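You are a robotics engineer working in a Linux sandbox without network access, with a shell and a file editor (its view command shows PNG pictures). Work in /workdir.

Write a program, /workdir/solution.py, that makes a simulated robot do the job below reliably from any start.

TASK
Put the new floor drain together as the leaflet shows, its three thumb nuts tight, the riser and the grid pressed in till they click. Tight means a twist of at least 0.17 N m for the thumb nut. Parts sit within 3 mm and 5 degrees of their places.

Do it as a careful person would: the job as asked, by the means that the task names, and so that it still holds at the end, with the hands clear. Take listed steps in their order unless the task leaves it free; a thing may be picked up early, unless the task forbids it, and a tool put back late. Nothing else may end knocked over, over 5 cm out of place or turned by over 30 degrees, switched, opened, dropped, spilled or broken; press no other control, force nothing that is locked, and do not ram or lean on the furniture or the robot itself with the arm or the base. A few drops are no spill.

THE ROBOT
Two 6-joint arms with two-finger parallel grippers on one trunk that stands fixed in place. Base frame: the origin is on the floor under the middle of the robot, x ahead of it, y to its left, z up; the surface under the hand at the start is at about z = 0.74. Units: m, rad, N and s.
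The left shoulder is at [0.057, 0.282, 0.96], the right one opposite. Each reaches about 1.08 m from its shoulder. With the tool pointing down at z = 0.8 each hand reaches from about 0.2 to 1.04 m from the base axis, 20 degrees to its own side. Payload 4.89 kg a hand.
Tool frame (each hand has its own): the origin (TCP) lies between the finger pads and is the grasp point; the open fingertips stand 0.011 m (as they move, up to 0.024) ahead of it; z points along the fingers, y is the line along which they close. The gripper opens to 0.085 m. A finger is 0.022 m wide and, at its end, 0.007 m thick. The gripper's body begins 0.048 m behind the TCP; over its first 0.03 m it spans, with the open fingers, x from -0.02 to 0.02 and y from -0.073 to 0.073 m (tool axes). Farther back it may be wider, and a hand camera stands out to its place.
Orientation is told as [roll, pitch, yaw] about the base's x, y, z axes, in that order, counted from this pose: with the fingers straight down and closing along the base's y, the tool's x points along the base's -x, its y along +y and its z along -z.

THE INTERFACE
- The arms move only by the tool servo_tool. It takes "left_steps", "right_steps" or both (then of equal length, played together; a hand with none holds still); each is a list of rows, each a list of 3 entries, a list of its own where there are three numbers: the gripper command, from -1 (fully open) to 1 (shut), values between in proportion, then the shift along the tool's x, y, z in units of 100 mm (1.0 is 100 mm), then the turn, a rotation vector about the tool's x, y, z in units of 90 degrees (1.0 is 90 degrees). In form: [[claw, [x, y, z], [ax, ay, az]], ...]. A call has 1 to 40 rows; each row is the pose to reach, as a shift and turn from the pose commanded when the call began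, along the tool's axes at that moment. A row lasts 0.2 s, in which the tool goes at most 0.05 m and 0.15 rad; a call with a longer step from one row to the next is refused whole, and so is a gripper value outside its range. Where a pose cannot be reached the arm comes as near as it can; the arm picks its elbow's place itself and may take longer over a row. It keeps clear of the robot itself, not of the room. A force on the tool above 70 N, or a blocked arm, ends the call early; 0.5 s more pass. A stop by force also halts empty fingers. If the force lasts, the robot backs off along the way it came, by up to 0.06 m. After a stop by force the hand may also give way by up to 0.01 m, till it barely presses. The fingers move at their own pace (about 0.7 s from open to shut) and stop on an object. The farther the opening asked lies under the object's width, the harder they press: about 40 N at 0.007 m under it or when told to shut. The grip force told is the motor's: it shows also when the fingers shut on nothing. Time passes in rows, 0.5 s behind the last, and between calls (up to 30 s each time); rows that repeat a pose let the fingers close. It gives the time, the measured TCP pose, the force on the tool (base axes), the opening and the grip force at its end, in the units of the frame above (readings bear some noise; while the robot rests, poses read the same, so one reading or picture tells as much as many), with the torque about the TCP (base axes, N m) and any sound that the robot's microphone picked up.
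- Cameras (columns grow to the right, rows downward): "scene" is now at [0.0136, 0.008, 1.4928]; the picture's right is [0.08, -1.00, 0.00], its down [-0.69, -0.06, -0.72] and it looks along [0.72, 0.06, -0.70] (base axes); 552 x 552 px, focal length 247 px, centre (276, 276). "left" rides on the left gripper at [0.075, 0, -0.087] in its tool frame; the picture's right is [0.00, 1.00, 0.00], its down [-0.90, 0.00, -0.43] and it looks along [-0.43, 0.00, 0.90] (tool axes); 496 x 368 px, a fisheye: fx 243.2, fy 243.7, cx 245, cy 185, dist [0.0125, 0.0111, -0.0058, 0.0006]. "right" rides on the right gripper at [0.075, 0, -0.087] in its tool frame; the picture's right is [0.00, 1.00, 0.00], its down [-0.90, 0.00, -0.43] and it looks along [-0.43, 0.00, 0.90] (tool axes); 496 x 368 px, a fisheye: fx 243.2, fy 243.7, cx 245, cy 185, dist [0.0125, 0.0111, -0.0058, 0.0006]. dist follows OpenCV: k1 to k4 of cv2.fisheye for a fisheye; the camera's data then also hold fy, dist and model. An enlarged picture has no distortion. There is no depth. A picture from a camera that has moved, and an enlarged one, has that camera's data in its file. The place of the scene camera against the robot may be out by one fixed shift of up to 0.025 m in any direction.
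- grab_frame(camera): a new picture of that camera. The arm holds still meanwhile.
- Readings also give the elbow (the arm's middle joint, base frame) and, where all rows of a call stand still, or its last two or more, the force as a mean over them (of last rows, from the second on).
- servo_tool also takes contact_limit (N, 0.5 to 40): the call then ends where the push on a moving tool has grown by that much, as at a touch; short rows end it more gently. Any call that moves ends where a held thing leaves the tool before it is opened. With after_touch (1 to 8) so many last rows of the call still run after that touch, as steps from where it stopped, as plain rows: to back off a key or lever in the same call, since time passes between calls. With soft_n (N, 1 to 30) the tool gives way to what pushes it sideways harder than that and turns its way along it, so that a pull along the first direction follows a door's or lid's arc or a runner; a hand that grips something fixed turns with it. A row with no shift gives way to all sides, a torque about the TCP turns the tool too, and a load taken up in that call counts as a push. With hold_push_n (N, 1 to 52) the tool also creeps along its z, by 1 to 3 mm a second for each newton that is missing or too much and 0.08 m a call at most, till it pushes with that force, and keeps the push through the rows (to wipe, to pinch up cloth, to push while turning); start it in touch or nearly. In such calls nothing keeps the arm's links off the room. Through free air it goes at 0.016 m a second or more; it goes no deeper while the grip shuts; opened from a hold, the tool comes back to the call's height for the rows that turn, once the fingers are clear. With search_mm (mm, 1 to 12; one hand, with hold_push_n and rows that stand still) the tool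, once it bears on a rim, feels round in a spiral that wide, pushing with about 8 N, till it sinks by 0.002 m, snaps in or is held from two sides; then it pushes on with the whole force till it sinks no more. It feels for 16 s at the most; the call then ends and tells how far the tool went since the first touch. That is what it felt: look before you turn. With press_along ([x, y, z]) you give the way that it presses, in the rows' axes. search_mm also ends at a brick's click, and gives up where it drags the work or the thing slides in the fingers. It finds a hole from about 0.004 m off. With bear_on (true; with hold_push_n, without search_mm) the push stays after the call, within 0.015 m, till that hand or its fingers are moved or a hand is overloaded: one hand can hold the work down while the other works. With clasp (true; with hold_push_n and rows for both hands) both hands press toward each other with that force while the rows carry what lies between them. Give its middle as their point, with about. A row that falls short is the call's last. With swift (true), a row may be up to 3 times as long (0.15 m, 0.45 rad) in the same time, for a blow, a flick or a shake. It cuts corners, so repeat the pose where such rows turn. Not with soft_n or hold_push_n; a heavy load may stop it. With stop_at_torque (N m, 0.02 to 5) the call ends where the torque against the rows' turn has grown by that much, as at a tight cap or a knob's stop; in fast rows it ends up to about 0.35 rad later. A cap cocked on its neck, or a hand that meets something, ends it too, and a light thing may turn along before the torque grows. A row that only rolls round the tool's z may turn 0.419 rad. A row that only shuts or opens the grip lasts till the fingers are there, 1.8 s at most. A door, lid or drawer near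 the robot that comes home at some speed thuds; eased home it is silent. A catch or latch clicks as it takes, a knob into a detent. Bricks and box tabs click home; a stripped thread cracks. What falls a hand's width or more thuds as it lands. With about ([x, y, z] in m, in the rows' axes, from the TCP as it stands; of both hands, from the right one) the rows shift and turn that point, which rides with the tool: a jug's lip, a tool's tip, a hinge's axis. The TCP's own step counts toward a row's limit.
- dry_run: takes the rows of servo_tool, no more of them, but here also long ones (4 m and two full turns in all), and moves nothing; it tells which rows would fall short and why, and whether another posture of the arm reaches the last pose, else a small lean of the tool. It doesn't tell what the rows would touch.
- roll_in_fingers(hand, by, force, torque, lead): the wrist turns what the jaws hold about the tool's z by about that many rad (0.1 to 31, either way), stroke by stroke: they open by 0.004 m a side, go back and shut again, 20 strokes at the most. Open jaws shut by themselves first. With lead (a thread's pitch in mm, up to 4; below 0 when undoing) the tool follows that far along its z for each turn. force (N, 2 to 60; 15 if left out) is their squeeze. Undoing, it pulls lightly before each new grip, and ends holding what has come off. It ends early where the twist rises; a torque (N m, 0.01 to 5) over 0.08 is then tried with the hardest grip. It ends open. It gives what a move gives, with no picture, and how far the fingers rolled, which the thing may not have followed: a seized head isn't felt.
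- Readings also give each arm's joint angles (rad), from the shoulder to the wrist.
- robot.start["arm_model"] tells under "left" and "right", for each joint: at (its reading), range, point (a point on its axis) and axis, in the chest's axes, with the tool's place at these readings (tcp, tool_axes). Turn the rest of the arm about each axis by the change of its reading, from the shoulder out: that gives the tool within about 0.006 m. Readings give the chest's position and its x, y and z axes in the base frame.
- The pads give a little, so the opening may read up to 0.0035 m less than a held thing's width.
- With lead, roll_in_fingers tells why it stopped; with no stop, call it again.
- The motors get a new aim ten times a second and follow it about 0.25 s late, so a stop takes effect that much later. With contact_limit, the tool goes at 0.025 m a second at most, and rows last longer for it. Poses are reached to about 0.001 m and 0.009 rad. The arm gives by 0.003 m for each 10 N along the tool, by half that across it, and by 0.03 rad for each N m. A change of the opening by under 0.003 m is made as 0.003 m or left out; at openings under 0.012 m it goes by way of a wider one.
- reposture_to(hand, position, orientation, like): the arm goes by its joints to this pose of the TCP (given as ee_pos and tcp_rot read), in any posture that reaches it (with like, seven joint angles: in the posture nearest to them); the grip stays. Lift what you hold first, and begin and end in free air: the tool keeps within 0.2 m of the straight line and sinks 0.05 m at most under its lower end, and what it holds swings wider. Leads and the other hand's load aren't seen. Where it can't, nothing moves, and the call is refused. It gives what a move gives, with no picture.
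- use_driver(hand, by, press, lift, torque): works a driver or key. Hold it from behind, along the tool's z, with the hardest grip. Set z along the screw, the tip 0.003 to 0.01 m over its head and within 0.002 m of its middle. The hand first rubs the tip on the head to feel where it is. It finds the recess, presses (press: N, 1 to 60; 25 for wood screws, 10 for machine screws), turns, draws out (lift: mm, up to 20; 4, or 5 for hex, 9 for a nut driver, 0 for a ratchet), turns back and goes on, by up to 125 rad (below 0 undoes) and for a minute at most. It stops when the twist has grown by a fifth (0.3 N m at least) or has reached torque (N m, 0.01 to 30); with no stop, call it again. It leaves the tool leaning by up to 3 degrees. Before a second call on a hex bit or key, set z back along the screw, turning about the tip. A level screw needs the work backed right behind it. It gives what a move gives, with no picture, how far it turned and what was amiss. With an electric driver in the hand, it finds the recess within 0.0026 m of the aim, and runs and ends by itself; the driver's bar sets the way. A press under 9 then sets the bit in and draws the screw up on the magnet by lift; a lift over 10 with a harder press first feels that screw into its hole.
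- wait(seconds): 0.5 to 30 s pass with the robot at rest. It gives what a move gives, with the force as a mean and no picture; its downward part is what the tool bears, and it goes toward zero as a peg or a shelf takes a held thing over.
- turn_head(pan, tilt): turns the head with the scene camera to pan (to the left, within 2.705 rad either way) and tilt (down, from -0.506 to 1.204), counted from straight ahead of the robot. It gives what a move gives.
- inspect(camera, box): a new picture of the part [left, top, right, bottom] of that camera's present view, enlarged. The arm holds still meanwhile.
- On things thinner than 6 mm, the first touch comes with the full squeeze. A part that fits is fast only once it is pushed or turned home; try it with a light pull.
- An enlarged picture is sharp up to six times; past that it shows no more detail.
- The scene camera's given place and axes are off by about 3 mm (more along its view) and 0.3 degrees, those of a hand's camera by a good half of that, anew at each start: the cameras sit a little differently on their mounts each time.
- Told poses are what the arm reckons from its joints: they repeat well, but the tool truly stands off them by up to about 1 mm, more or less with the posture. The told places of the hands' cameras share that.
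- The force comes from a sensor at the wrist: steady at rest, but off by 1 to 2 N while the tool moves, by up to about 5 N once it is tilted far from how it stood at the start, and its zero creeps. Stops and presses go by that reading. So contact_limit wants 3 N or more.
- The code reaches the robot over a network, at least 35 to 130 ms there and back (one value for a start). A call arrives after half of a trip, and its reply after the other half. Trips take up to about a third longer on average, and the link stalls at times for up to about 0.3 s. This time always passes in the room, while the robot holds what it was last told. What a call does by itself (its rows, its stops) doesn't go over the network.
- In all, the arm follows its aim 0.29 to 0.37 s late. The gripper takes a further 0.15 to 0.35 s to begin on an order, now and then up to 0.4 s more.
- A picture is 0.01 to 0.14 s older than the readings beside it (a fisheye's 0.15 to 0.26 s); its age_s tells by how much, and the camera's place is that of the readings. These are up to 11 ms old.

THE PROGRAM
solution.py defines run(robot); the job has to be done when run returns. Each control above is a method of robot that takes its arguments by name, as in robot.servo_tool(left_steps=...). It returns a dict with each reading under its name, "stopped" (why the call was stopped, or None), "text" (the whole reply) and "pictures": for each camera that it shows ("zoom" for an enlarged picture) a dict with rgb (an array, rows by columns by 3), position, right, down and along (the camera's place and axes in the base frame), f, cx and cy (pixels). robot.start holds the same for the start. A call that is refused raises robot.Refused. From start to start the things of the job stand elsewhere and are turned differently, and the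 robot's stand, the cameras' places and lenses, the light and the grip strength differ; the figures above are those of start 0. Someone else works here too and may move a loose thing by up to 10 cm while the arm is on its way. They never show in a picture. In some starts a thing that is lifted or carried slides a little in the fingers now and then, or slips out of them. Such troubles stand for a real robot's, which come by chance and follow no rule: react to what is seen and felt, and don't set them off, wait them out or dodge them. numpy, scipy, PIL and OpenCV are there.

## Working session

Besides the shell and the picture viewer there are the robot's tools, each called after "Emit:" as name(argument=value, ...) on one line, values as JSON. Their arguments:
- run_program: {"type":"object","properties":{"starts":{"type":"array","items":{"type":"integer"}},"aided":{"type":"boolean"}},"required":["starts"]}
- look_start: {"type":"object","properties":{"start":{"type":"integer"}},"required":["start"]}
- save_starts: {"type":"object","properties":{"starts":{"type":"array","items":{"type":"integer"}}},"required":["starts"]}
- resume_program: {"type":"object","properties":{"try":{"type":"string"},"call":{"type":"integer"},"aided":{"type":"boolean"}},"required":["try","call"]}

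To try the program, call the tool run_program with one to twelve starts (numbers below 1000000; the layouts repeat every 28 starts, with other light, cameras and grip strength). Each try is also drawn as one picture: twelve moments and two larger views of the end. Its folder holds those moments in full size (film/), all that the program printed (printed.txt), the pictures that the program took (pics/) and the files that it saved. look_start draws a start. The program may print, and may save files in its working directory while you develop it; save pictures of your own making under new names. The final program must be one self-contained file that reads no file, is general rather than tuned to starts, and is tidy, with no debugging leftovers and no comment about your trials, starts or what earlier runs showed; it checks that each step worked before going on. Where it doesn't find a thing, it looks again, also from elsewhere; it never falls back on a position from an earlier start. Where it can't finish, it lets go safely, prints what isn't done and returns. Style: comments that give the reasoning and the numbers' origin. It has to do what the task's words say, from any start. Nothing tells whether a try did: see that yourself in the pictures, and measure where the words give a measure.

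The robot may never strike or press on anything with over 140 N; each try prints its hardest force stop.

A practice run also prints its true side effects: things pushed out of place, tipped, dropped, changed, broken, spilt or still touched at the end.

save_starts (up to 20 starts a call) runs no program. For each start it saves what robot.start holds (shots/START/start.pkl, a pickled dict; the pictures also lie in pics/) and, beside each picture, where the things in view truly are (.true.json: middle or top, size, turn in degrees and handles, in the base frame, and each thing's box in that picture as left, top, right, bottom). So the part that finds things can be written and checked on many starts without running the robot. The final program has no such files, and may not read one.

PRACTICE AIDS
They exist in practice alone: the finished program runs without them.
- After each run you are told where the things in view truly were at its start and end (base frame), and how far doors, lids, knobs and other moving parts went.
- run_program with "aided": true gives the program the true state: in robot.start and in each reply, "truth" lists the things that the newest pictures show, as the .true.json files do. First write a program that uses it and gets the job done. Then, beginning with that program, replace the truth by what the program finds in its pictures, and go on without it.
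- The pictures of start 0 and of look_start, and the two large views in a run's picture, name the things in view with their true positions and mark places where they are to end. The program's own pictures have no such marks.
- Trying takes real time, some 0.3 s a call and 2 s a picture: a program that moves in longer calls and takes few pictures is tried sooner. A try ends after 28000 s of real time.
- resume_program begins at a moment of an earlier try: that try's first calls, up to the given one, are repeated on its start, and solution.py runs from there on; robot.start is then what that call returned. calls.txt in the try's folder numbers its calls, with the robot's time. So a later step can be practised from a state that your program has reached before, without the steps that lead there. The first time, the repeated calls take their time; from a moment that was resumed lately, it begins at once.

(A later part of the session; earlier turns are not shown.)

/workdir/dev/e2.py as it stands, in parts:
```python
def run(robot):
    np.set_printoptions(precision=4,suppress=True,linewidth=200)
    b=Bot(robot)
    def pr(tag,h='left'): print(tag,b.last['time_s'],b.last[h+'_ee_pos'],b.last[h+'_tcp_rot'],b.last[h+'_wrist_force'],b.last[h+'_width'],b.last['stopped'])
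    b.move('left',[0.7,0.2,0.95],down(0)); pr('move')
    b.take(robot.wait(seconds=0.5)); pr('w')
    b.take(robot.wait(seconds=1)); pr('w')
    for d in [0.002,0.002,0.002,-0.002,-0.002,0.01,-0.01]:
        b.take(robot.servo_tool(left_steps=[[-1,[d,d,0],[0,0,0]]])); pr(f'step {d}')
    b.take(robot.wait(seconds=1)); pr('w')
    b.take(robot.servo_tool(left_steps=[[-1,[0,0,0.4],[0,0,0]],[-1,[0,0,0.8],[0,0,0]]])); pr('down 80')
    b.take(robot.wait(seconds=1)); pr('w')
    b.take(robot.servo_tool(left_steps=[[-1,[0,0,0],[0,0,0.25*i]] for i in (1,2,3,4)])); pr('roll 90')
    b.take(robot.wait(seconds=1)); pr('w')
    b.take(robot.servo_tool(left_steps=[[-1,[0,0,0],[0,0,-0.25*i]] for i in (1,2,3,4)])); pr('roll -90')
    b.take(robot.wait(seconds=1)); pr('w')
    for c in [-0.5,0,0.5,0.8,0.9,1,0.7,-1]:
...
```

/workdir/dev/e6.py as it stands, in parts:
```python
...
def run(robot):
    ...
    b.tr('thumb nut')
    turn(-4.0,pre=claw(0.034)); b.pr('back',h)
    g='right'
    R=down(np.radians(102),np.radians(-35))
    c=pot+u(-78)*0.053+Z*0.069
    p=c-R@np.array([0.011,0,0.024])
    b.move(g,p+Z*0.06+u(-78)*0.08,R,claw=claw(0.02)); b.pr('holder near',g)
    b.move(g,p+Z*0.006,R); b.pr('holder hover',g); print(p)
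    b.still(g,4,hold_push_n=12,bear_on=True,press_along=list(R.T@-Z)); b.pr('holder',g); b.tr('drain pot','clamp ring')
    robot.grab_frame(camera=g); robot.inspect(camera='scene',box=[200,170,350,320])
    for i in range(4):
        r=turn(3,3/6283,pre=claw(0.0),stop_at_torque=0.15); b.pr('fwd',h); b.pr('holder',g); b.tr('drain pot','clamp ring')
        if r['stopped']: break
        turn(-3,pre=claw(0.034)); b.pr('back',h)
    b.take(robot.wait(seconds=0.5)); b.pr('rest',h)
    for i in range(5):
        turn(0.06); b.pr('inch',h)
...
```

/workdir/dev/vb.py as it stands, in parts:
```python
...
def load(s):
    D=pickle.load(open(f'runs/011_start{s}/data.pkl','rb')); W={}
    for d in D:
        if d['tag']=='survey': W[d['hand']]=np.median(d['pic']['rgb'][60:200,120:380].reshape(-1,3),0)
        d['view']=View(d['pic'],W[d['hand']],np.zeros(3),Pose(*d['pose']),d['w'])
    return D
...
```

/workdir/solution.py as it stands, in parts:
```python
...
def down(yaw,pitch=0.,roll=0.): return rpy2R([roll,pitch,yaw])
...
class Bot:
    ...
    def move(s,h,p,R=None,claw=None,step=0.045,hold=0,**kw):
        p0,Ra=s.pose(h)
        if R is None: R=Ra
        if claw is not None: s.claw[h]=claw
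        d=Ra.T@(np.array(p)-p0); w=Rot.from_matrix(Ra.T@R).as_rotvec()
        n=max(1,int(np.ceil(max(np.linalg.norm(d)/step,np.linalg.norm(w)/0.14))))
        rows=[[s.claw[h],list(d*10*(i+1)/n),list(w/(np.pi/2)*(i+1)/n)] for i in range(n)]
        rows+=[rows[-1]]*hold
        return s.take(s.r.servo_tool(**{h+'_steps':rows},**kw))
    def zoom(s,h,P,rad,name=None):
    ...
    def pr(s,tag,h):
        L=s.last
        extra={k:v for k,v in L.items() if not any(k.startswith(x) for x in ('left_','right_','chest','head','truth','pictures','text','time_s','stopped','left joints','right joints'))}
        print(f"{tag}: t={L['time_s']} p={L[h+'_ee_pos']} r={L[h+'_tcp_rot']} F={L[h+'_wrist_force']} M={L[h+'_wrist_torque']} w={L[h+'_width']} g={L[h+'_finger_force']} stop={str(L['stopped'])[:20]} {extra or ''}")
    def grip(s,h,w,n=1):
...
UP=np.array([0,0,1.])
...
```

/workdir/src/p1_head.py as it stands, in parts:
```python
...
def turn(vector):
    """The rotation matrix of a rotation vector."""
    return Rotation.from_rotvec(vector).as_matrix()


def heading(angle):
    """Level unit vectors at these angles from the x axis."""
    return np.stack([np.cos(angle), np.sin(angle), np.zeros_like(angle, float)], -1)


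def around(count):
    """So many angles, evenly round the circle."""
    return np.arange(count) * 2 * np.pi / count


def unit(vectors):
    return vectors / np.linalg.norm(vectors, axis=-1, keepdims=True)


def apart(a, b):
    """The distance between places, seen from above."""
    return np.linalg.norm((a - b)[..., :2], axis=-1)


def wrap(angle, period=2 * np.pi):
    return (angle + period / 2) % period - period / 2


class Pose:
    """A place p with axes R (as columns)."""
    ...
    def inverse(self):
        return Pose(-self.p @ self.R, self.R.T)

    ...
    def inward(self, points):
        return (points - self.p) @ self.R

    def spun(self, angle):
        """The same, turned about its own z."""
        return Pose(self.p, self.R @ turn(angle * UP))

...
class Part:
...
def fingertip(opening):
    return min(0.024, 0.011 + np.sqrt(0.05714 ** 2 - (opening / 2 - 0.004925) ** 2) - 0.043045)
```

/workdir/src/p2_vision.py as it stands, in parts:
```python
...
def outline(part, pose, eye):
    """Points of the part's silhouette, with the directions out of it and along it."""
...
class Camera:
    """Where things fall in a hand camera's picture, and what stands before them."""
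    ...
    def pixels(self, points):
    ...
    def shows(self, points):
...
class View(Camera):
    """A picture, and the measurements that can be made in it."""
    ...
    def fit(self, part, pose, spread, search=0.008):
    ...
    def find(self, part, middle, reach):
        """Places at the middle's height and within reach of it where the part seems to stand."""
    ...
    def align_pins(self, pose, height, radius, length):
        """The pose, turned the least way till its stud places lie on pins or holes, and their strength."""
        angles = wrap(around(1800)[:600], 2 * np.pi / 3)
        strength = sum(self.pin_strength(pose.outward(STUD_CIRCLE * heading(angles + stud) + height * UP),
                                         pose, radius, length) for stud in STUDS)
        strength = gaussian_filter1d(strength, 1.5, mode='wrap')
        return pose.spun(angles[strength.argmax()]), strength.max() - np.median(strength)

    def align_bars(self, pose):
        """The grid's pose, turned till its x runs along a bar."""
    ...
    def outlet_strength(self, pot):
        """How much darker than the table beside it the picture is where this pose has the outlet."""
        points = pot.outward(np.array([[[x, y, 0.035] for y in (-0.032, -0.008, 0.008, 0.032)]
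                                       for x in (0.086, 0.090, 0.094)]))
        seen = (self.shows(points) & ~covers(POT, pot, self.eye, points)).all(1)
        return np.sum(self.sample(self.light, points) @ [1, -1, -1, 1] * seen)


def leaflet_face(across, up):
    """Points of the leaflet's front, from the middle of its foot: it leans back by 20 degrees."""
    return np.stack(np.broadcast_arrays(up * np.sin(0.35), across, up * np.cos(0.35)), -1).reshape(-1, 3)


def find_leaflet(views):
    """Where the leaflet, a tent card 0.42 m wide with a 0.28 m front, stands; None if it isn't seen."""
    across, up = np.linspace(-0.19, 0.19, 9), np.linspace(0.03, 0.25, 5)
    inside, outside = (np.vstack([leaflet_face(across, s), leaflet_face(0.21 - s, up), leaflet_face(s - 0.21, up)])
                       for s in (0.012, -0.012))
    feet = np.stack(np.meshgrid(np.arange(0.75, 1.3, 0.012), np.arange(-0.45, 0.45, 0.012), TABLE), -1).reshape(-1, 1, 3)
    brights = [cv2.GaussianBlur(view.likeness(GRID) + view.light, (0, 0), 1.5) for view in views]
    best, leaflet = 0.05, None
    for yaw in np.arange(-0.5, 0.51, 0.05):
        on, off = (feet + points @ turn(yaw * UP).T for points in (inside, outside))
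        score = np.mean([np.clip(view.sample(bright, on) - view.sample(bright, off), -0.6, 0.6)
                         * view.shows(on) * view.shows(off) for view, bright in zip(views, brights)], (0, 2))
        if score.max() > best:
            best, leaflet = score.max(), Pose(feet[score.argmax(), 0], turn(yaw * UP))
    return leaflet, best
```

```bash
cd /workdir; sed -i 's/    return leaflet, best/    return leaflet/; s/best, leaflet = 0.05, None/best, leaflet = 0.1, None/' src/p2_vision.py
cat > src/p3_arm.py <<'E'


class Mishap(Exception):
    """A step went wrong; it is begun again after a fresh look."""


class GiveUp(Exception):
    """The job cannot be finished."""


HAND_DOWN = np.diag([-1.0, 1.0, -1.0])
OPEN = 0.085


def hand_axes(yaw, lean=np.zeros(3)):
    """Fingers down, turned by yaw about the vertical, then leant by a level rotation vector."""
    return turn(lean) @ turn(yaw * UP) @ HAND_DOWN


class Link:
    """Calls the robot's controls and keeps the latest readings."""

    def __init__(self, robot):
        self.robot, self.readings = robot, dict(robot.start)

    def __call__(self, control, **arguments):
        try:
            reply = getattr(self.robot, control)(**arguments)
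        except self.robot.Refused as refusal:
            raise Mishap(f'{control} was refused: {refusal}') from None
        self.readings.update(reply)
        return reply


class Arm:
    STRETCH = 0.808

    def __init__(self, link, name, side):
        self.link, self.name, self.side = link, name, side
        self.base = np.array([0.06, 0.42 * side, 0.96])
        self.claw = -1.0
        self.load = None
        self.hold = None
        self.lens = link.readings['pictures'][name]
        axes = np.transpose([self.lens[axis] for axis in ('right', 'down', 'along')])
        self.mount = self.tool.inverse() * Pose(self.lens['position'], axes)
        self.offset = np.zeros(3)
        self.white = None

    def read(self, what):
        return np.array(self.link.readings[f'{self.name}_{what}'])

    @property
    def tool(self):
        return Pose(self.read('ee_pos'), Rotation.from_euler('xyz', self.read('tcp_rot')).as_matrix() @ HAND_DOWN)

    @property
    def opening(self):
        return float(self.read('width'))

    def wrist(self, tool):
        """The azimuth of the arm's plane and the middle of the first wrist joint."""
        way = tool.p - 0.2422 * tool.z - self.base
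        azimuth = np.arctan2(way[1], way[0]) + self.side * np.arcsin(min(0.134 / np.hypot(*way[:2]), 1))
        return azimuth, self.base + way - 0.0998 * unit(np.cross(tool.z, heading(azimuth + np.pi / 2)))

    def stretch(self, tool):
        azimuth, joint = self.wrist(tool)
        return np.hypot((joint - self.base) @ heading(azimuth), joint[2] - self.base[2])

    def within_reach(self, tool):
        while self.stretch(tool) > self.STRETCH and apart(tool.p, self.base) > 0.5:
            tool += -0.003 * heading(self.wrist(tool)[0])
        return tool

    def bearing(self, tool):
        """The tool's yaw, within half a turn of the arm's azimuth, and its lean."""
        lean = np.cross(-UP, tool.z)
        lean *= np.arccos(np.clip(-tool.z[2], -1, 1)) / max(np.linalg.norm(lean), 1e-9)
        azimuth = self.wrist(tool)[0]
        return azimuth + wrap(Pose(tool.p, turn(-lean) @ tool.R @ HAND_DOWN).yaw - azimuth), lean

    def twist(self, tool):
        return self.bearing(tool)[0] - self.wrist(tool)[0]

    def balls(self, tool, opening):
        """Balls (x, y, z, radius) that fill the hand and the wrist; the first four are the fingertips."""
        tip, half = fingertip(opening), opening / 2
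        hand = np.array([*[(x, s * (half + 0.0035), tip - 0.004, 0.005) for x in (-0.007, 0.007) for s in (1, -1)],
                         *[(0, s * y, z, r) for s in (1, -1) for y, z, r in (
                             (half + 0.005, tip - 0.024, 0.011), (half + 0.012, tip - 0.048, 0.017),
                             (0.032 + half / 2, -0.064, 0.020))],
                         (0.075, 0, -0.087, 0.024), (0.05, 0, -0.11, 0.02),
                         (0, 0, -0.085, 0.04), (0, 0, -0.14, 0.042), (0, 0, -0.19, 0.05), (0, 0, -0.25, 0.055)])
        hand[:, :3] = tool.outward(hand[:, :3])
        azimuth, joint = self.wrist(tool)
        outer = self.side * heading(azimuth + np.pi / 2)
        return np.vstack([hand, *([*(joint + shift * outer), 0.055] for shift in (0, 0.065, 0.13))])

    def row(self, step=Pose((0, 0, 0))):
        return [self.claw, (step.p * 10).tolist(), (Rotation.from_matrix(step.R).as_rotvec() * 2 / np.pi).tolist()]

    def aim_fingers(self, opening):
        self.claw = float(np.clip(1 - 2 * opening / OPEN, -1, 1))

    def play(self, rows, **options):
        reply = self.link('servo_tool', **{f'{self.name}_steps': rows}, **options)
        if self.load and self.opening < self.load.grip.width - 0.005:
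            part, self.load = self.load, None
            raise Mishap(f'the {part.name} slipped out of the fingers')
        return reply

    def set_fingers(self, opening):
        self.aim_fingers(opening)
        self.play([self.row()])

    def move(self, goal, touch=None, settle=0, pace=0.045):
        """Goes straight to the goal; with touch (N) slowly, and returns whether something stopped it."""
        while True:
            here = self.tool
            (yaw, lean), (goal_yaw, goal_lean) = self.bearing(here), self.bearing(goal)
            angle = abs(goal_yaw - yaw) + np.linalg.norm(goal_lean - lean)
            count = int(max(np.linalg.norm(goal.p - here.p) / pace, angle / 0.14)) + 1
            rows = [self.row(here.inverse() * Pose(here.p + share * (goal.p - here.p), hand_axes(
                yaw + share * (goal_yaw - yaw), lean + share * (goal_lean - lean))))
                for share in np.arange(1, min(count, 21) + 1) / count]
            stopped = self.play(rows + rows[-1:] * settle, **({'contact_limit': touch} if touch else {}))['stopped']
            if stopped and not touch:
                raise Mishap(f'the {self.name} hand was stopped: {stopped}')
            if stopped or count <= 21:
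                return bool(stopped)

    def roll(self, angle, opening, **options):
        """Sets the fingers, then turns about the tool's z; forward it follows the 1 mm thread."""
        self.aim_fingers(opening)
        count = int(abs(angle) / 0.41) + 1
        return self.play([[self.claw, [0, 0, max(a, 0) / (2 * np.pi) * 0.01], [0, 0, a * 2 / np.pi]]
                          for a in np.linspace(0, angle, count + 1).tolist()], **options)

    def camera(self, tool, opening=None, screens=()):
        """What the camera would have in view from this pose of the tool."""
        held = [(self.load, tool * self.hold)] if self.load else []
        return Camera(self.lens, tool * self.mount + tool.R @ self.offset, tool,
                      self.opening if opening is None else opening, [*screens, *held])

    def look(self, part=None, pose=None, screens=()):
        """A picture: the whole view, or enlarged round a part at a pose."""
        if part is None:
            picture = self.link('grab_frame', camera=self.name)['pictures'][self.name]
        else:
            rim = (part.radius + 0.014) * heading(around(24))
            u, v = self.camera(self.tool).pixels(pose.outward(np.vstack([rim, rim + part.height * UP])))
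            rows, columns = self.lens['rgb'].shape[:2]
            box = [int(np.clip(u.min(), 0, columns - 40)), int(np.clip(v.min(), 0, rows - 40)),
                   int(np.clip(u.max(), 40, columns)), int(np.clip(v.max(), 40, rows))]
            picture = self.link('inspect', camera=self.name, box=box)['pictures']['zoom']
        if self.white is None:
            self.white = np.median(picture['rgb'][60:200, 120:380], (0, 1))
        held = [(self.load, self.tool * self.hold)] if self.load and part is not self.load else []
        return View(picture, self.white, self.offset, self.tool, self.opening, [*screens, *held])
E
cat > src/p4_table.py <<'E'


class Thing:
    """A loose part on the table."""

    def __init__(self, part, pose):
        self.part, self.pose = part, pose


def clearance(balls, posts):
    """The least gap between balls (x, y, z, radius) and posts (x, y, top, radius) that stand on the table."""
    beside = np.maximum(apart(balls[:, None], posts) - posts[:, 3], 0)
    above = np.maximum(balls[:, None, 2] - posts[:, 2], 0)
    return np.min(np.hypot(beside, above) - balls[:, 3:], initial=1.0)


def grips(part, pose, leans):
    """Poses of the tool that hold the part: round its middle, or by its wall with one finger inside."""
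    grip = part.grip
    for angle in around(24):
        for hand in ((1, -1) if grip.radius else (1,)):
            for lean in leans:
                axes = hand_axes(angle + hand * np.pi / 2, lean * heading(angle))
                sink = (grip.middle - grip.tips - 0.011 * abs(np.sin(lean))) / np.cos(lean)
                pad = grip.radius * heading(angle) + grip.middle * UP
                yield pose * Pose(pad + (sink - fingertip(grip.width)) * axes[:, 2], axes)


def burden(arm, tool, opening, posts):
    """How unwelcome a pose of the hand is; infinite if it is out of reach or something is in the way."""
    stretch, twist = max(arm.stretch(tool), arm.stretch(tool + 0.03 * UP)), abs(arm.twist(tool))
    if stretch > arm.STRETCH or twist > 2.7:
        return np.inf
    balls = arm.balls(tool, opening)
    gap = min(clearance(balls, posts), np.min(balls[6:, 2] - balls[6:, 3]) - TABLE)
    if gap < 0.002:
        return np.inf
    return 6 * tool.tilt + 0.2 * twist + 20 * max(stretch - 0.78, 0) + 0.02 / min(gap, 0.025)


def best_of(options, cost):
    """The option that costs least, or None if each costs infinitely much."""
    costs = [cost(option) for option in options]
    return options[int(np.argmin(costs))] if costs and np.isfinite(min(costs)) else None
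E
cat > src/p5_job.py <<'E'


LEVEL = (0.01, 0.01, 0.002, 1e-4, 1e-4, 1e-4)
ON_TABLE = (0.01, 0.01, 1e-4, 1e-4, 1e-4, 1e-4)
FREE = (0.01, 0.01, 0.01, 0.1, 0.1, 1e-4)
ORDER = (CUP, SEAL, RING, NUT, NUT, NUT, RISER, SIEVE, GRID)
REST = 0.012


class Job:
    def __init__(self, robot):
        self.link = Link(robot)
        self.arms = [Arm(self.link, 'left', 1), Arm(self.link, 'right', -1)]
        self.pot = None
        self.leaflet = None
        self.loose = []
        self.rests = []
        self.room = None
        self.fitted = []
        self.nuts = []
        self.tight = []

    # ---- What stands where

    def seat(self, part, stud=0):
        shift = STUD_CIRCLE * heading(STUDS[stud]) if part is NUT else 0
        return self.pot * Pose(shift + part.seat * UP)

    def built(self, but=None):
        """The parts of the drain so far, with their poses."""
        parts = [(part, self.seat(part)) for part in (POT, *self.fitted) if part is not NUT]
        return [(part, pose) for part, pose in parts + [(NUT, self.seat(NUT, stud)) for stud in self.nuts]
                if part is not but]

    def posts(self, drain=True, but=None):
        """Everything on the table as upright cylinders: x, y, top, radius."""
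        posts = [(*thing.pose.p[:2], thing.pose.p[2] + thing.part.height, thing.part.radius)
                 for thing in self.loose if thing is not but]
        posts += [(*place[:2], TABLE + REST, 0.085) for place in self.rests
                  if but is None or apart(place, but.pose.p) > 0.085]
        if self.leaflet:
            face = self.leaflet.outward(leaflet_face(np.linspace(-0.2, 0.2, 17), np.linspace(0.04, 0.29, 6)[:, None]))
            posts += [(*point, 0.025) for point in face + 0.01 * self.leaflet.x]
        if drain:
            posts += [(*pose.p[:2], pose.p[2] + part.height, part.radius) for part, pose in self.built()]
            posts += [(*self.pot.outward(0.078 * heading(0.0))[:2], TABLE + 0.048, 0.025), *self.studs()]
        return np.reshape(posts, (-1, 4))

    def studs(self):
        return np.array([(*self.seat(NUT, stud).p[:2], *((TABLE + 0.092, 0.012) if stud in self.nuts
                                                         else (TABLE + STUD_TOP, 0.003))) for stud in range(3)])

    def skyline(self):
        """A height that clears all that stands on the table, the leaflet aside."""
        return TABLE + (0.115 if RISER in self.fitted else 0.095)

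    @property
    def landmark(self):
        """The part that shows best where the drain stands."""
        return RING if RING in self.fitted else POT

    # ---- Moving about

    def other(self, arm):
        return self.arms[arm is self.arms[0]]

    def above(self, arm, tool, extra=0.0):
        """The pose raised till the hand and its load clear the skyline."""
        balls = arm.balls(tool, 0.0)
        lowest = np.min(balls[:, 2] - balls[:, 3])
        if arm.load:
            held = tool * arm.hold
            lowest = min(lowest, held.p[2] - arm.load.radius * np.sin(held.tilt))
        return arm.within_reach(tool + max(self.skyline() + 0.01 + extra - lowest, 0) * UP)

    def travel(self, arm, goal, opening=None, settle=0):
        """Up, then over to the goal or to above it."""
        raised = self.above(arm, arm.tool)
        if raised.p[2] > arm.tool.p[2] + 0.004:
            arm.move(raised)
        if opening is not None:
            arm.aim_fingers(opening)
        goal = self.above(arm, goal)
        arm.move(goal, settle=settle)
        if np.linalg.norm(arm.tool.p - goal.p) > 0.01:
            raise Mishap(f'the {arm.name} hand fell short of its goal')

    def park(self, arm):
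        place = Pose([0.55, 0.42 * arm.side, 1.0], hand_axes(0))
        if np.linalg.norm(arm.tool.p - place.p) > 0.02:
            self.travel(arm, place, OPEN)

    def engage(self, arm):
        """Gives this arm the table."""
        self.park(self.other(arm))
        return arm

    def nearest_arm(self, place):
        return min(self.arms, key=lambda arm: apart(arm.base, place))

    # ---- Looking

    def spot(self, views, part, middle, reach, count=1):
        """The best fits of the part in whole views."""
        model = NUT_TOP if part is NUT else part
        fits = [view.fit(model, place, ON_TABLE, 0.01) for view in views for place in view.find(part, middle, reach)]
        found = []
        for pose, quality in sorted(fits, key=lambda fit: -fit[1]):
            on_leaflet = self.leaflet and (lambda x, y, z: x > 0 and abs(y) < 0.3)(*self.leaflet.inward(pose.p))
            if quality > 0.5 and not on_leaflet and all(apart(pose.p, other.p) > 0.02 for other in found):
                found.append(pose)
        return found[:count]

    def survey(self):
        """Finds the drain and all loose parts from high above."""
        missing = [part for part in ORDER]
        for part in self.fitted:
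            missing.remove(part)
        views = []
        for arm in self.arms:
            self.travel(arm, Pose([0.76, 0.2 * arm.side, 1.18], hand_axes(0)), OPEN, settle=1)
        for arm in self.arms:
            views.append(arm.look())
            arm.move(Pose([0.85, 0.2 * arm.side, 1.18], hand_axes(0, np.array([0, -0.3, 0]))), settle=1)
            views.append(arm.look())
        self.leaflet = find_leaflet(views)
        middle = np.array([0.8, 0, TABLE])
        for pose in self.spot(views, self.landmark, middle + self.landmark.seat * UP, 0.6):
            self.pot = Pose([*pose.p[:2], TABLE], self.pot.R if self.pot else np.eye(3))
        if self.pot is None:
            raise Mishap('the pot is not to be seen')
        for view in views:
            view.screens.append((Part('drain', ((0, 0.078, 0.05, 0.06), (0, 0.05, 0, 0.06))), self.pot))
        self.loose = []
        for part in dict.fromkeys(missing):
            rise = REST if part in (SEAL, RING) else 0
            self.loose += [Thing(part, pose) for pose in self.spot(views, part, middle + rise * UP, 0.6, missing.count(part))]
        if self.room is None:
            self.rests = [thing.pose.p for thing in self.loose if thing.part in (SEAL, RING)]
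            self.room = cv2.convexHull(np.float32([thing.pose.p[:2] for thing in self.loose] + [self.pot.p[:2]]))

    def sight(self, arm, part, pose, spread=LEVEL, screens=()):
        """Measures a part that is expected at the pose; returns its pose and the enlarged view."""
        model = NUT_TOP if part is NUT else part
        for _ in range(2):
            view = arm.look(part, pose, screens)
            found, quality = view.fit(model, pose, spread, 0.006)
            if quality > 0.5 and apart(found.p, pose.p) < 0.014:
                return found, view
            places = self.spot([arm.look(screens=screens)], part, pose.p, 0.14, 3 if part is NUT else 1)
            if not places:
                break
            pose = Pose(min(places, key=lambda place: apart(place.p, pose.p)).p, pose.R)
        raise Mishap(f'the {part.name} is not where it was')

    def sight_drain(self, arm):
        """Measures the drain's place and turn from where the hand is."""
        mark = self.landmark
        screens = [(part, pose) for part, pose in self.built() if part in (NUT, RISER)]
        pose, view = self.sight(arm, mark, self.seat(mark), screens=screens)
        pot = pose + -mark.seat * UP
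        if len(self.nuts) < 3:
            pot, strength = view.align_pins(pot, STUD_TOP - 0.001, 0.003, 0.016 if mark is POT else 0.005)
        else:
            view.screens = [screen for screen in view.screens if screen[0] is not NUT]
            pot, strength = view.align_pins(pot, 0.0862, 0.012, 0)
        self.pot = Pose(pot.p, turn(pot.yaw * UP))
        return view

    def vantage(self, arm, tool, part, pose, opening=None):
        """A pose of the hand near the given one from which the part's outline is best seen."""
        def cost(option):
            camera = arm.camera(option, opening)
            points = pose.outward((part.radius + 0.006) * heading(around(36)) + part.face[2] * UP)
            gap = clearance(arm.balls(option, OPEN), self.posts())
            return (np.linalg.norm(option.p - tool.p) - 0.6 * min(camera.shows(points).mean(), 0.9)
                    + (np.inf if gap < 0.005 else 0))

        shifts = np.arange(-0.12, 0.13, 0.03)
        return best_of([self.above(arm, tool + [x, y, 0], rise) for x in shifts for y in shifts
                        for rise in (0, 0.04)], cost) or self.above(arm, tool)

    def over_drain(self, arm, yaw=0.0):
        """Takes the empty hand over the drain and measures it."""
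        tool = Pose(self.pot.p + 0.17 * UP, hand_axes(0))
        tool = Pose(tool.p, hand_axes(arm.wrist(tool)[0] + yaw))
        self.travel(arm, self.above(arm, tool + 0.02 * tool.x, 0.04), OPEN, settle=1)
        return self.sight_drain(arm)

    def calibrate(self):
        """Finds how far each camera sits off its told place, and which way the outlet points."""
        views = []
        for arm in self.arms:
            self.engage(arm)
            turns, places = [], []
            for yaw in (1.8, 0, -1.8):
                views.append(self.over_drain(arm, yaw * arm.side))
                turns.append(arm.tool.R)
                places.append(views[-1].fit(POT, self.pot, FREE[:3] + LEVEL[3:], 0.002)[0].p - TABLE * UP)
            system = np.vstack([np.hstack([-R, np.eye(3)[:, :2]]) for R in turns])
            solution = np.linalg.lstsq(system, np.concatenate(places), rcond=None)[0]
            if np.abs(system @ solution - np.concatenate(places)).max() > 0.0015:
                raise Mishap('the pot moved while it was measured')
            arm.offset = arm.offset + solution[:3]
            self.pot = Pose([*solution[3:], TABLE], self.pot.R)
        self.pot = max((self.pot.spun(angle) for angle in around(3)),
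                       key=lambda pot: sum(view.outlet_strength(pot) for view in views))

    # ---- Picking up and putting down

    def plan_grip(self, thing, arms, posts):
        """The arm and the tool's pose for taking the thing, as upright as the reach allows."""
        part = thing.part
        for leans in ((0,), (0.12, -0.12, 0.2, -0.2), (0.27, -0.27, 0.4, -0.4, 0.5, -0.5, 0.6, -0.6, 0.7, -0.7)):
            options = [(arm, tool) for tool in grips(part, thing.pose, leans) for arm in arms]
            best = best_of(options, lambda option: burden(*option, part.grip.width + 0.016, posts)
                           + 2 * apart(option[0].base, option[1].p))
            if best:
                return best
        raise Mishap(f'there is no way to take hold of the {part.name}')

    def pick(self, thing, arms):
        """Takes the thing and returns the arm that holds it."""
        part = thing.part
        arm, tool = self.plan_grip(thing, arms, self.posts(but=thing))
        for _ in range(4):
            self.travel(self.engage(arm), tool, OPEN, settle=1)
            expected = thing.pose
            thing.pose, view = self.sight(arm, part, expected, FREE[:3] + LEVEL[3:] if part in (SEAL, RING) else LEVEL)
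            if part is RING:
                thing.pose = view.align_pins(thing.pose, 0.008, 0.0035, 0)[0]
            if part is GRID:
                thing.pose = view.align_bars(thing.pose)
            if apart(expected.p, thing.pose.p) < 0.012:
                self.grasp(arm, part, thing.pose, tool + (thing.pose.p - expected.p))
                self.loose.remove(thing)
                return arm
            arm, tool = self.plan_grip(thing, arms, self.posts(but=thing))
        raise Mishap(f'the {part.name} does not stay put')

    def grasp(self, arm, part, pose, tool):
        arm.aim_fingers(part.grip.width + 0.016)
        arm.move(arm.within_reach(tool + max(min(0.035, arm.tool.p[2] - tool.p[2]), 0.02) * UP))
        arm.move(tool, touch=5)
        if np.linalg.norm(arm.tool.p - tool.p) > 0.002:
            raise Mishap(f'the fingers met something on their way to the {part.name}')
        arm.set_fingers(0)
        if not -0.004 < arm.opening - part.grip.width < 0.003:
            raise Mishap(f'the fingers missed the {part.name}')
        arm.load, arm.hold = part, tool.inverse() * pose + (arm.tool.inward(tool.p) * [1, 0, 1])

    def release(self, arm):
        part, arm.load = arm.load, None
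        arm.set_fingers(part.grip.width + 0.009)

    def check_hold(self, arm):
        """Measures how the load sits in the fingers; returns how far it was from where it was thought."""
        part, expected = arm.load, arm.tool * arm.hold
        view = arm.look(part, expected)
        spread = (0.003, 0.003, 0.003, 1e-4, 1e-4, 1e-4) if part is NUT else (0.005, 0.005, 0.005, 0.05, 0.05, 1e-4)
        pose, quality = view.fit(NUT_TOP if part is NUT else part, expected, spread, 0.005)
        if quality < 0.4:
            raise Mishap(f'the {part.name} sits askew in the fingers')
        if part is RING:
            pose = view.align_pins(pose, 0.008, 0.0035, 0)[0]
        arm.hold = arm.tool.inverse() * pose
        return np.linalg.norm(pose.p - expected.p)

    def placings(self, arm, target, turns):
        """Poses of the tool that bring its load to the target, turned in any of so many ways."""
        return [target.spun(angle) * arm.hold.inverse() for angle in around(turns)]

    def set_down(self, arm, takers):
        """Puts the load on a free spot of the table that one of the takers reaches with the hand upright."""
        part, posts, start = arm.load, self.posts(), (arm.tool * arm.hold).p
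        spots = []
        for x in np.arange(0.5, 1.0, 0.02):
            for y in np.arange(-0.5, 0.5, 0.02):
                place = np.array([x, y, TABLE])
                gap = np.min(apart(posts, place) - posts[:, 3]) - part.radius
                if (gap > 0.015 and cv2.pointPolygonTest(self.room, (x, y), False) > 0
                        and min(apart(taker.base, place) for taker in takers) < 0.87):
                    spots.append((apart(place, start) - 6 * min(gap, 0.06), place))
        for _, place in sorted(spots, key=lambda spot: spot[0])[:60]:
            tool = best_of(self.placings(arm, Pose(place), 24), lambda tool: burden(arm, tool, part.grip.width + 0.01, posts))
            if tool:
                self.travel(arm, tool)
                arm.move(tool + 0.02 * UP)
                arm.move(tool + -0.004 * UP, touch=4)
                self.loose.append(Thing(part, Pose(place)))
                self.release(arm)
                return self.loose[-1]
        raise GiveUp(f'there is no free spot for the {part.name}')

    def draw_drain_near(self):
        """Slides the drain, no farther than needed, to where both hands reach it."""
        def shortfall(place):
            studs = self.studs()[:, :3] + place - self.pot.p
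            return (sum(max(apart(arm.base, place) - 0.895, 0) for arm in self.arms)
                    + sum(max(min(apart(arm.base, stud) for arm in self.arms) - 0.895, 0) for stud in studs))

        def cost(shift):
            path = self.pot.p + np.linspace(0.1, 1, 10)[:, None] * shift
            bodies = np.vstack([np.hstack([path + way, np.full((10, 1), radius)])
                                for way, radius in ((0, 0.076), (0.078 * self.pot.x, 0.025))])
            gap = clearance(bodies, posts)
            return (np.linalg.norm(shift) + 8 * shortfall(self.pot.p + shift) + 2 * max(0.025 - gap, 0)
                    + (np.inf if gap < 0.006 else 0))

        if shortfall(self.pot.p) < 0.008:
            return
        posts, span = self.posts(drain=False), np.arange(-0.15, 0.151, 0.005)
        shift = best_of([np.array([x, y, 0]) for x in span for y in span], cost)
        if shift is None or shortfall(self.pot.p + shift) > shortfall(self.pot.p) - 0.005:
            return
        arm = self.engage(self.nearest_arm(self.pot.p))
        self.over_drain(arm)
        part = RISER if RISER in self.fitted else POT
        handle = Thing(part, self.seat(part))
        _, tool = self.plan_grip(handle, [arm], np.vstack([posts, posts - [*shift, 0], self.studs()]))
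        self.travel(arm, tool)
        self.grasp(arm, part, handle.pose, tool)
        arm.move(tool + shift + 0.001 * UP, pace=0.008)
        self.pot += shift
        self.release(arm)
        self.over_drain(arm)

    # ---- Fitting the parts

    def can_fit(self, arm, part, stud=0):
        """Whether the hand, upright, reaches the part's seat."""
        return any(arm.stretch(tool + 0.03 * UP) < arm.STRETCH for tool in grips(part, self.seat(part, stud), (0,)))

    def plan_fit(self, arm, stud=0):
        """The load's turn on its seat that suits the hand best; None if it can't be fitted as it is held."""
        part, seat = arm.load, self.seat(arm.load, stud)
        posts = self.posts(drain=False) if part is NUT else np.vstack([self.posts(drain=False), self.studs()])
        if Pose(arm.hold.p, arm.hold.R).tilt > part.lean + 0.06:
            return None
        return best_of(list(around(part.turns)), lambda angle: burden(
            arm, seat.spun(angle) * arm.hold.inverse(), part.grip.width + 0.009, posts))

    def bring(self, thing, stud=0):
        """Gets the thing just above its seat, truly aligned; returns the arm and the tool's pose at the seat."""
        part = thing.part
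        for _ in range(4):
            takers = [arm for arm in self.arms if self.can_fit(arm, part, stud)]
            if not takers:
                raise GiveUp(f'the seat of the {part.name} is out of reach')
            near = [arm for arm in takers if apart(arm.base, thing.pose.p) < 0.9 + part.grip.radius + 0.3 * part.lean]
            arm = self.pick(thing, near or self.arms)
            angle = self.plan_fit(arm, stud) if arm in takers else None
            if angle is not None:
                tool = self.seat(part, stud).spun(angle) * arm.hold.inverse()
                mark = self.landmark
                self.travel(arm, self.vantage(arm, self.above(arm, tool), mark, self.seat(mark)), settle=1)
                self.check_hold(arm)
                self.sight_drain(arm)
                angle = self.plan_fit(arm, stud)
            if angle is not None:
                return arm, self.seat(part, stud).spun(angle) * arm.hold.inverse()
            thing = self.set_down(arm, takers)
        raise Mishap(f'the {part.name} could not be brought to its seat')

    def lower(self, arm, tool, entry, push=4):
        """Lowers the load onto its seat; returns how far above it the load came to a stop."""
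        self.travel(arm, tool)
        arm.move(tool + (entry + 0.006) * UP)
        arm.move(tool + -0.004 * UP, touch=push)
        return arm.tool.p[2] - tool.p[2]

    def fit_part(self, part):
        arm, tool = self.bring(self.find_loose(part))
        entry = {CUP: 0.055, SEAL: 0.019, RING: 0.014, RISER: 0.055, SIEVE: 0.036, GRID: 0.006}[part]
        gap = self.lower(arm, tool, entry)
        if part is GRID:
            self.press(arm)
        self.release(arm)
        self.fitted.append(part)
        if part is RISER:
            self.over_drain(arm)
            tool = Pose(self.seat(RISER).p + (RISER.height - fingertip(OPEN)) * UP, arm.tool.R)
            arm.move(tool + 0.01 * UP)
            arm.move(tool + -0.002 * UP, touch=5)
            self.press(arm)
        self.over_drain(arm)
        screens = [screen for screen in self.built(but=part) if screen[0] in (POT, RISER, RING)]
        pose, quality = arm.look(part, self.seat(part), screens).fit(part, self.seat(part), FREE, 0.004)
        print('seated', part.name, (pose.p - self.seat(part).p) * 1e3, np.degrees(pose.tilt), quality)

    def press(self, arm):
        for force in (22, 32, 42):
            reply = arm.play([arm.row()] * 5, hold_push_n=force, press_along=(-UP @ arm.tool.R).tolist())
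            if reply.get('heard'):
                return True
        return False

    def find_loose(self, part):
        things = [thing for thing in self.loose if thing.part is part]
        if not things:
            raise Mishap(f'no loose {part.name} is to be seen')
        return things[0]

    # ---- The thumb nuts

    def start_nut(self):
        """Sets a nut on a free stud and runs it most of the way down."""
        self.find_loose(NUT)
        pairs = [(thing, stud) for thing in self.loose if thing.part is NUT for stud in range(3) if stud not in self.nuts]
        thing, stud = min(pairs, key=lambda pair: -pair[0].pose.p[1] * 0 + min(
            max(apart(arm.base, pair[0].pose.p), 0.89) + max(apart(arm.base, self.seat(NUT, pair[1]).p), 0.89)
            for arm in self.arms) * 10 + apart(pair[0].pose.p, self.seat(NUT, pair[1]).p))
        arm, tool = self.bring(thing, stud)
        gap = self.lower(arm, tool, 0.006, 3)
        arm.roll(arm.twist(arm.tool) - 2.75, 0.018)
        arm.roll(5.5, 0.018, stop_at_torque=0.06)
        level = arm.tool
        arm.move(level + 0.003 * UP, settle=3)
        arm.move(level)
        arm.load = None
        for _ in range(3):
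            arm.roll(arm.twist(arm.tool) - 2.75, 0.034)
            if arm.roll(5.5, 0.019, stop_at_torque=0.06)['stopped']:
                break
        arm.set_fingers(0.034)
        self.fitted.append(NUT)
        self.nuts.append(stud)

    def plan_steady(self, helper, worker, tool):
        """A pose in which the helper's fingertips bear on the ring, clear of the worker's turning hand."""
        swept = np.vstack([worker.balls(Pose(tool.p, hand_axes(yaw)), 0.034) for yaw in around(16)])
        posts = np.vstack([self.posts(drain=False), self.studs()])

        def cost(option):
            balls = helper.balls(option, 0.02)
            gap = np.min(np.linalg.norm(balls[:, None, :3] - swept[:, :3], axis=2) - balls[:, 3:] - swept[:, 3])
            return burden(helper, option, 0.02, posts) + (0.05 / min(gap, 0.05) if gap > 0.008 else np.inf)

        options = []
        for angle in around(24):
            contact = self.pot.outward(0.056 * heading(angle) + 0.069 * UP)
            for swing in (-0.9, -0.6, -0.3, 0, 0.3, 0.6, 0.9):
                for lean in (0.6, 0.75):
                    outward = self.pot.yaw + angle + swing
                    axes = hand_axes(outward + np.pi, lean * heading(outward + np.pi / 2))
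                    options.append(Pose(contact - axes @ [0.011, 0, 0.024], axes))
        return best_of(options, cost)

    def tighten(self, stud):
        def nut_grip(arm, pose):
            tool = Pose(pose.p + (NUT.grip.tips + 0.001 + fingertip(NUT.grip.width)) * UP, hand_axes(0))
            return Pose(tool.p, hand_axes(arm.wrist(tool)[0]))

        seat = self.seat(NUT, stud)
        for worker in sorted(self.arms, key=lambda arm: apart(arm.base, seat.p)):
            helper = self.other(worker)
            steady = self.can_fit(worker, NUT, stud) and self.plan_steady(helper, worker, nut_grip(worker, seat))
            if steady:
                break
        else:
            raise GiveUp('the pot cannot be steadied')
        before = self.pot
        self.over_drain(self.engage(helper))
        steady = self.pot * before.inverse() * steady
        self.travel(helper, steady, 0.02)
        helper.move(steady + 0.008 * UP)
        helper.move(steady + -0.004 * UP, touch=4)
        helper.play([helper.row()] * 3, hold_push_n=12, bear_on=True, press_along=(-UP @ helper.tool.R).tolist())
        self.travel(worker, nut_grip(worker, self.seat(NUT, stud)) + 0.04 * UP, 0.05, settle=1)
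        pose, _ = self.sight(worker, NUT, self.seat(NUT, stud) + 0.002 * UP, FREE[:3] + LEVEL[3:])
        print('nut at', (pose.p - self.seat(NUT, stud).p) * 1e3)
        worker.aim_fingers(0.036)
        worker.move(nut_grip(worker, pose), touch=5)
        for _ in range(5):
            worker.roll(worker.twist(worker.tool) - 2.75, 0.034)
            zero = worker.read('wrist_torque')[2]
            if worker.roll(5.5, 0, stop_at_torque=0.13)['stopped']:
                break
        if worker.twist(worker.tool) < -0.5:
            worker.roll(-3, 0.034)
        angle = 0.4
        for _ in range(8):
            worker.roll(angle, 0)
            torque = worker.read('wrist_torque')[2] - zero
            if torque > 0.25:
                break
            angle = np.clip((0.28 - torque) / 0.12, 0.15, 0.6)
        worker.set_fingers(0.036)
        self.tight.append(stud)
        worker.move(self.above(worker, worker.tool))
        helper.move(self.above(helper, helper.tool))
        for arm in (worker, helper):
            self.park(arm)

    def run(self):
        self.survey()
        self.calibrate()
        self.draw_drain_near()
        for part in (CUP, SEAL, RING):
            self.fit_part(part)
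        for _ in range(3):
            self.start_nut()
        for stud in range(3):
            self.tighten(stud)
        for part in (RISER, SIEVE, GRID):
            self.fit_part(part)
        for arm in self.arms:
            self.park(arm)


def run(robot):
    Job(robot).run()
E
cat > dev/debug.py <<'E'


# ---------------- development only ----------------
import pickle as _pk, sys as _sys, traceback as _tb
np.set_printoptions(precision=1, suppress=True, linewidth=220)
_log = open('log.txt', 'w'); _L = [None]; _n = [0]
def _say(*a):
    print(*a, file=_log, flush=True)
_print = print
def print(*a):
    t = _L[0].readings['time_s'] if _L[0] else 0
    _say('##', t, *a)
    if _LOUD: _print(t, *a)
_LOUD = False
_call = Link.__call__
def _logged(self, control, **kw):
    _L[0] = self; _n[0] += 1
    r = _call(self, control, **kw)
    who = _sys._getframe(1); names = []
    while who and len(names) < 4:
        if who.f_code.co_name not in ('play', 'run', '_w', '<lambda>', '<module>'): names.append(who.f_code.co_name)
        who = who.f_back
    if control == 'servo_tool':
        h = 'left' if 'left_steps' in kw else 'right'
        o = {k: v for k, v in kw.items() if 'steps' not in k and k != 'press_along'}
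        _say(f"{_n[0]} t={r['time_s']} {h[0]} {'<'.join(names[:3])} p={r[h+'_ee_pos']} r={np.round(r[h+'_tcp_rot'],2).tolist()} F={r[h+'_wrist_force']} Mz={r[h+'_wrist_torque'][2]} w={r[h+'_width']} g={r[h+'_finger_force']}", o or '', 'STOP ' + r['stopped'][:150] if r['stopped'] else '', 'HEARD ' + str(r['heard']) if r.get('heard') else '')
    else:
        _say(f"{_n[0]} {control} {kw.get('camera')} {'<'.join(names[:3])}")
    return r
Link.__call__ = _logged
_fit = View.fit
def _logfit(self, part, pose, spread, search=0.008):
    out, q = _fit(self, part, pose, spread, search)
    if self.lens.get('model') != 'fisheye':
        tr = ''
        for t in (_L[0].readings.get('truth') or []):
            if part.name.split()[-1] == t['name'].split()[-1]:
                c = np.array(t['centre'])
                if part.name == 'pot': c = c - 0.011 * heading(np.radians(t['yaw'] + 90))
                e = (out.p + out.z * part.height / 2 - c) * 1e3 + (9 * UP if part.name == 'pot' else 0)
                if np.linalg.norm(e) < 40: tr = f"err {e} tilt {t['tilt']} yaw {t['yaw']}"
        _say(f"   fit {part.name} q={q:.2f} p={np.round(out.p,4).tolist()} moved(tool)={(out.p-pose.p)@self.tool.R*1e3} tilt={np.degrees(out.tilt):.1f} {tr}")
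        im = np.clip(255 * (self.lens['rgb'] / 255.) ** 0.7, 0, 255).astype(np.uint8)
        P = outline(part, out, self.eye)[0]; sh = self.shows(P)
        for u, v, s in zip(*self.pixels(P), sh):
            if abs(u) < 2000 and abs(v) < 2000: cv2.circle(im, (int(u), int(v)), 1, (255, 0, 0) if s else (0, 0, 255), -1)
        cv2.putText(im, f"{_n[0]} {part.name} {q:.2f}", (4, 20), 0, 0.7, (255, 255, 0), 2)
        cv2.imwrite(f'fit_{_n[0]:03d}.jpg', im[..., ::-1])
    return out, q
View.fit = _logfit
_pins = View.align_pins
def _logpins(self, pose, *a):
    out, k = _pins(self, pose, *a); _say(f"   pins yaw={np.degrees(out.yaw):.1f} turned={np.degrees(wrap(out.yaw-pose.yaw)):.1f} k={k:.2f}"); return out, k
View.align_pins = _logpins
def _trace(name):
    f = getattr(Job, name)
    def _w(self, *a, **k):
        print('>>', name, *[getattr(x, 'name', getattr(getattr(x, 'part', None), 'name', x)) for x in a if not isinstance(x, list)])
        r = f(self, *a, **k)
        if name == 'survey': print('pot', self.pot and np.round(self.pot.p, 3).tolist(), [(t.part.name, np.round(t.pose.p, 3).tolist()) for t in self.loose], self.leaflet and np.round(self.leaflet.p, 2).tolist())
        if name == 'calibrate': print('offsets', [a.offset * 1e3 for a in self.arms], np.degrees(self.pot.yaw))
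        if name == 'lower': print('gap', round(r * 1e3, 1))
        return r
    setattr(Job, name, _w)
for _name in 'survey calibrate draw_drain_near fit_part start_nut tighten set_down pick lower'.split(): _trace(_name)
_run = run
def run(robot):
    try: _run(robot)
    except Exception:
        _say(_tb.format_exc()); _print(_tb.format_exc()[-600:])
E
cat > build.sh <<'E'
#!/bin/bash
# build.sh [dev]
cd /workdir; cat src/p[1-9]*.py > solution.py; [ "$1" = dev ] && cat dev/debug.py >> solution.py; python -c "import ast;ast.parse(open('solution.py').read())" && wc -l solution.py
E
chmod +x build.sh; ./build.sh dev
```

```text
1128 solution.py
```

Emit:
run_program(starts=[0,1], aided=true)

```text
start 0: the program crashed; ended at 0 s after 0 calls; force stops 0; side effects: none; picture: runs/012_start0/film.png
truly, at the start (base frame, m): drain pot middle [0.772, 0.075, 0.777], turned -168.0 degrees; trap cup middle [0.828, 0.248, 0.762], turned 159.0 degrees; flange seal middle [0.84, -0.139, 0.754], turned -82.0 degrees; clamp ring middle [0.698, 0.415, 0.756], turned -105.0 degrees; hair sieve middle [0.935, 0.151, 0.754], turned 8.0 degrees; thumb nut middle [0.957, 0.347, 0.748], turned 156.0 degrees; thumb nut middle [0.742, 0.253, 0.748], turned 103.0 degrees; thumb nut middle [0.603, 0.079, 0.748], turned 147.0 degrees; drain riser middle [0.684, -0.116, 0.782], turned 87.0 degrees; drain grid middle [0.696, -0.251, 0.748], turned 94.0 degrees; seal rest middle [0.84, -0.139, 0.746], turned -82.0 degrees; ring rest middle [0.698, 0.415, 0.746], turned -105.0 degrees
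truly, at the end (base frame, m): drain pot middle [0.772, 0.075, 0.777], turned -168.0 degrees; trap cup middle [0.828, 0.248, 0.762], turned 159.0 degrees; flange seal middle [0.84, -0.139, 0.754], turned -82.0 degrees; clamp ring middle [0.698, 0.415, 0.756], turned -105.0 degrees; hair sieve middle [0.935, 0.151, 0.754], turned 8.0 degrees; thumb nut middle [0.957, 0.347, 0.748], turned 156.0 degrees; thumb nut middle [0.742, 0.253, 0.748], turned 103.0 degrees; thumb nut middle [0.603, 0.079, 0.748], turned 147.0 degrees; drain riser middle [0.684, -0.116, 0.782], turned 87.0 degrees; drain grid middle [0.696, -0.251, 0.748], turned 94.0 degrees; seal rest middle [0.84, -0.139, 0.746], turned -82.0 degrees; ring rest middle [0.698, 0.415, 0.746], turned -105.0 degrees
Traceback (most recent call last):
  File "solution.py", line 1126, in run
    try: _run(robot)
         ~~~~^^^^^^^
  File "solution.py", line 1058, in run
    Job(robot).run()
    ~~~~~~~~~~~~~~^^
  File "solution.py", line 1042, in run
    self.survey()
    ~~~~~~~~~~~^^
  File "solution.py", line 1116, in _w
    print('>>', name, *[getattr(x, 'name', getattr(getattr(x, 'part', None), 'name', x)) for x in a if not isinstance(x, list)])
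    ~~~~~^^^^^^^^^^^^^^^^^^^^^^^^^^^^^^^^^^^^^^^^^^^^^^^^^^^^^^^^^^^^^^^^^^^^^^^^^^^^^^^^^^^^^^^^^^^^^^^^^^^^^^^^^^^^^^^^^^^^^^^
  File "solution.py", line 1070, in print
    _say('##', t, *a)
    ~~~~^^^^^^^^^^^^^
  File "solution.py", line 1066, in _say
    print(*a, file=_log, flush=True)
    ~~~~~^^^^^^^^^^^^^^^^^^^^^^^^^^^
TypeError: print() got an unexpected keyword argument 'file'

During handling of the above exception, another exception occurred:

Traceback (most recent call last):
  File "solution.py", line 1128, in run
    _say(_tb.format_exc()); _print(_tb.format_exc()[-600:])
    ~~~~^^^^^^^^^^^^^^^^^^
  File "solution.py", line 1066, in _say
    print(*a, file=_log, flush=True)
    ~~~~~^^^^^^^^^^^^^^^^^^^^^^^^^^^
TypeError: print() got an unexpected keyword argument 'file'

start 1: the program crashed; ended at 0 s after 0 calls; force stops 0; side effects: none; picture: runs/012_start1/film.png
truly, at the start (base frame, m): drain pot middle [0.863, 0.062, 0.777], turned -90.0 degrees; trap cup middle [1.04, 0.004, 0.762], turned -44.0 degrees; flange seal middle [0.928, -0.163, 0.754], turned -97.0 degrees; clamp ring middle [0.902, 0.372, 0.756], turned -64.0 degrees; hair sieve middle [1.078, 0.265, 0.754], turned -14.0 degrees; thumb nut middle [0.942, 0.175, 0.748], turned -96.0 degrees; thumb nut middle [0.808, 0.199, 0.748], turned 2.0 degrees; thumb nut middle [0.722, 0.132, 0.748], turned -173.0 degrees; drain riser middle [0.759, -0.166, 0.782], turned 114.0 degrees; drain grid middle [0.86, -0.368, 0.748], turned 120.0 degrees; ring rest middle [0.902, 0.372, 0.746], turned -64.0 degrees
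truly, at the end (base frame, m): drain pot middle [0.863, 0.062, 0.777], turned -90.0 degrees; trap cup middle [1.04, 0.004, 0.762], turned -44.0 degrees; flange seal middle [0.928, -0.163, 0.754], turned -97.0 degrees; clamp ring middle [0.902, 0.372, 0.756], turned -64.0 degrees; hair sieve middle [1.078, 0.265, 0.754], turned -14.0 degrees; thumb nut middle [0.942, 0.175, 0.748], turned -96.0 degrees; thumb nut middle [0.808, 0.199, 0.748], turned 2.0 degrees; thumb nut middle [0.722, 0.132, 0.748], turned -173.0 degrees; drain riser middle [0.759, -0.166, 0.782], turned 114.0 degrees; drain grid middle [0.86, -0.368, 0.748], turned 120.0 degrees; ring rest middle [0.902, 0.372, 0.746], turned -64.0 degrees
Traceback (most recent call last):
  File "solution.py", line 1126, in run
    try: _run(robot)
         ~~~~^^^^^^^
  File "solution.py", line 1058, in run
    Job(robot).run()
    ~~~~~~~~~~~~~~^^
  File "solution.py", line 1042, in run
    self.survey()
    ~~~~~~~~~~~^^
  File "solution.py", line 1116, in _w
    print('>>', name, *[getattr(x, 'name', getattr(getattr(x, 'part', None), 'name', x)) for x in a if not isinstance(x, list)])
    ~~~~~^^^^^^^^^^^^^^^^^^^^^^^^^^^^^^^^^^^^^^^^^^^^^^^^^^^^^^^^^^^^^^^^^^^^^^^^^^^^^^^^^^^^^^^^^^^^^^^^^^^^^^^^^^^^^^^^^^^^^^^
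  File "solution.py", line 1070, in print
    _say('##', t, *a)
    ~~~~^^^^^^^^^^^^^
  File "solution.py", line 1066, in _say
    print(*a, file=_log, flush=True)
    ~~~~~^^^^^^^^^^^^^^^^^^^^^^^^^^^
TypeError: print() got an unexpected keyword argument 'file'

During handling of the above exception, another exception occurred:

Traceback (most recent call last):
  File "solution.py", line 1128, in run
    _say(_tb.format_exc()); _print(_tb.format_exc()[-600:])
    ~~~~^^^^^^^^^^^^^^^^^^
  File "solution.py", line 1066, in _say
    print(*a, file=_log, flush=True)
    ~~~~~^^^^^^^^^^^^^^^^^^^^^^^^^^^
TypeError: print() got an unexpected keyword argument 'file'
```

```bash
cd /workdir; python - <<'E'
s=open('dev/debug.py').read()
s=s.replace("def _say(*a):\n    print(*a, file=_log, flush=True)\n_print = print\n","_print = print\ndef _say(*a):\n    _print(*a, file=_log, flush=True)\n").replace("_print(_tb.format_exc()[-600:])","_print(_tb.format_exc()[-200:])")
open('dev/debug.py','w').write(s)
E
./build.sh dev; wc -l src/*
```

```text
1128 solution.py
  128 src/p1_head.py
  214 src/p2_vision.py
  160 src/p3_arm.py
   44 src/p4_table.py
  512 src/p5_job.py
 1058 total
```

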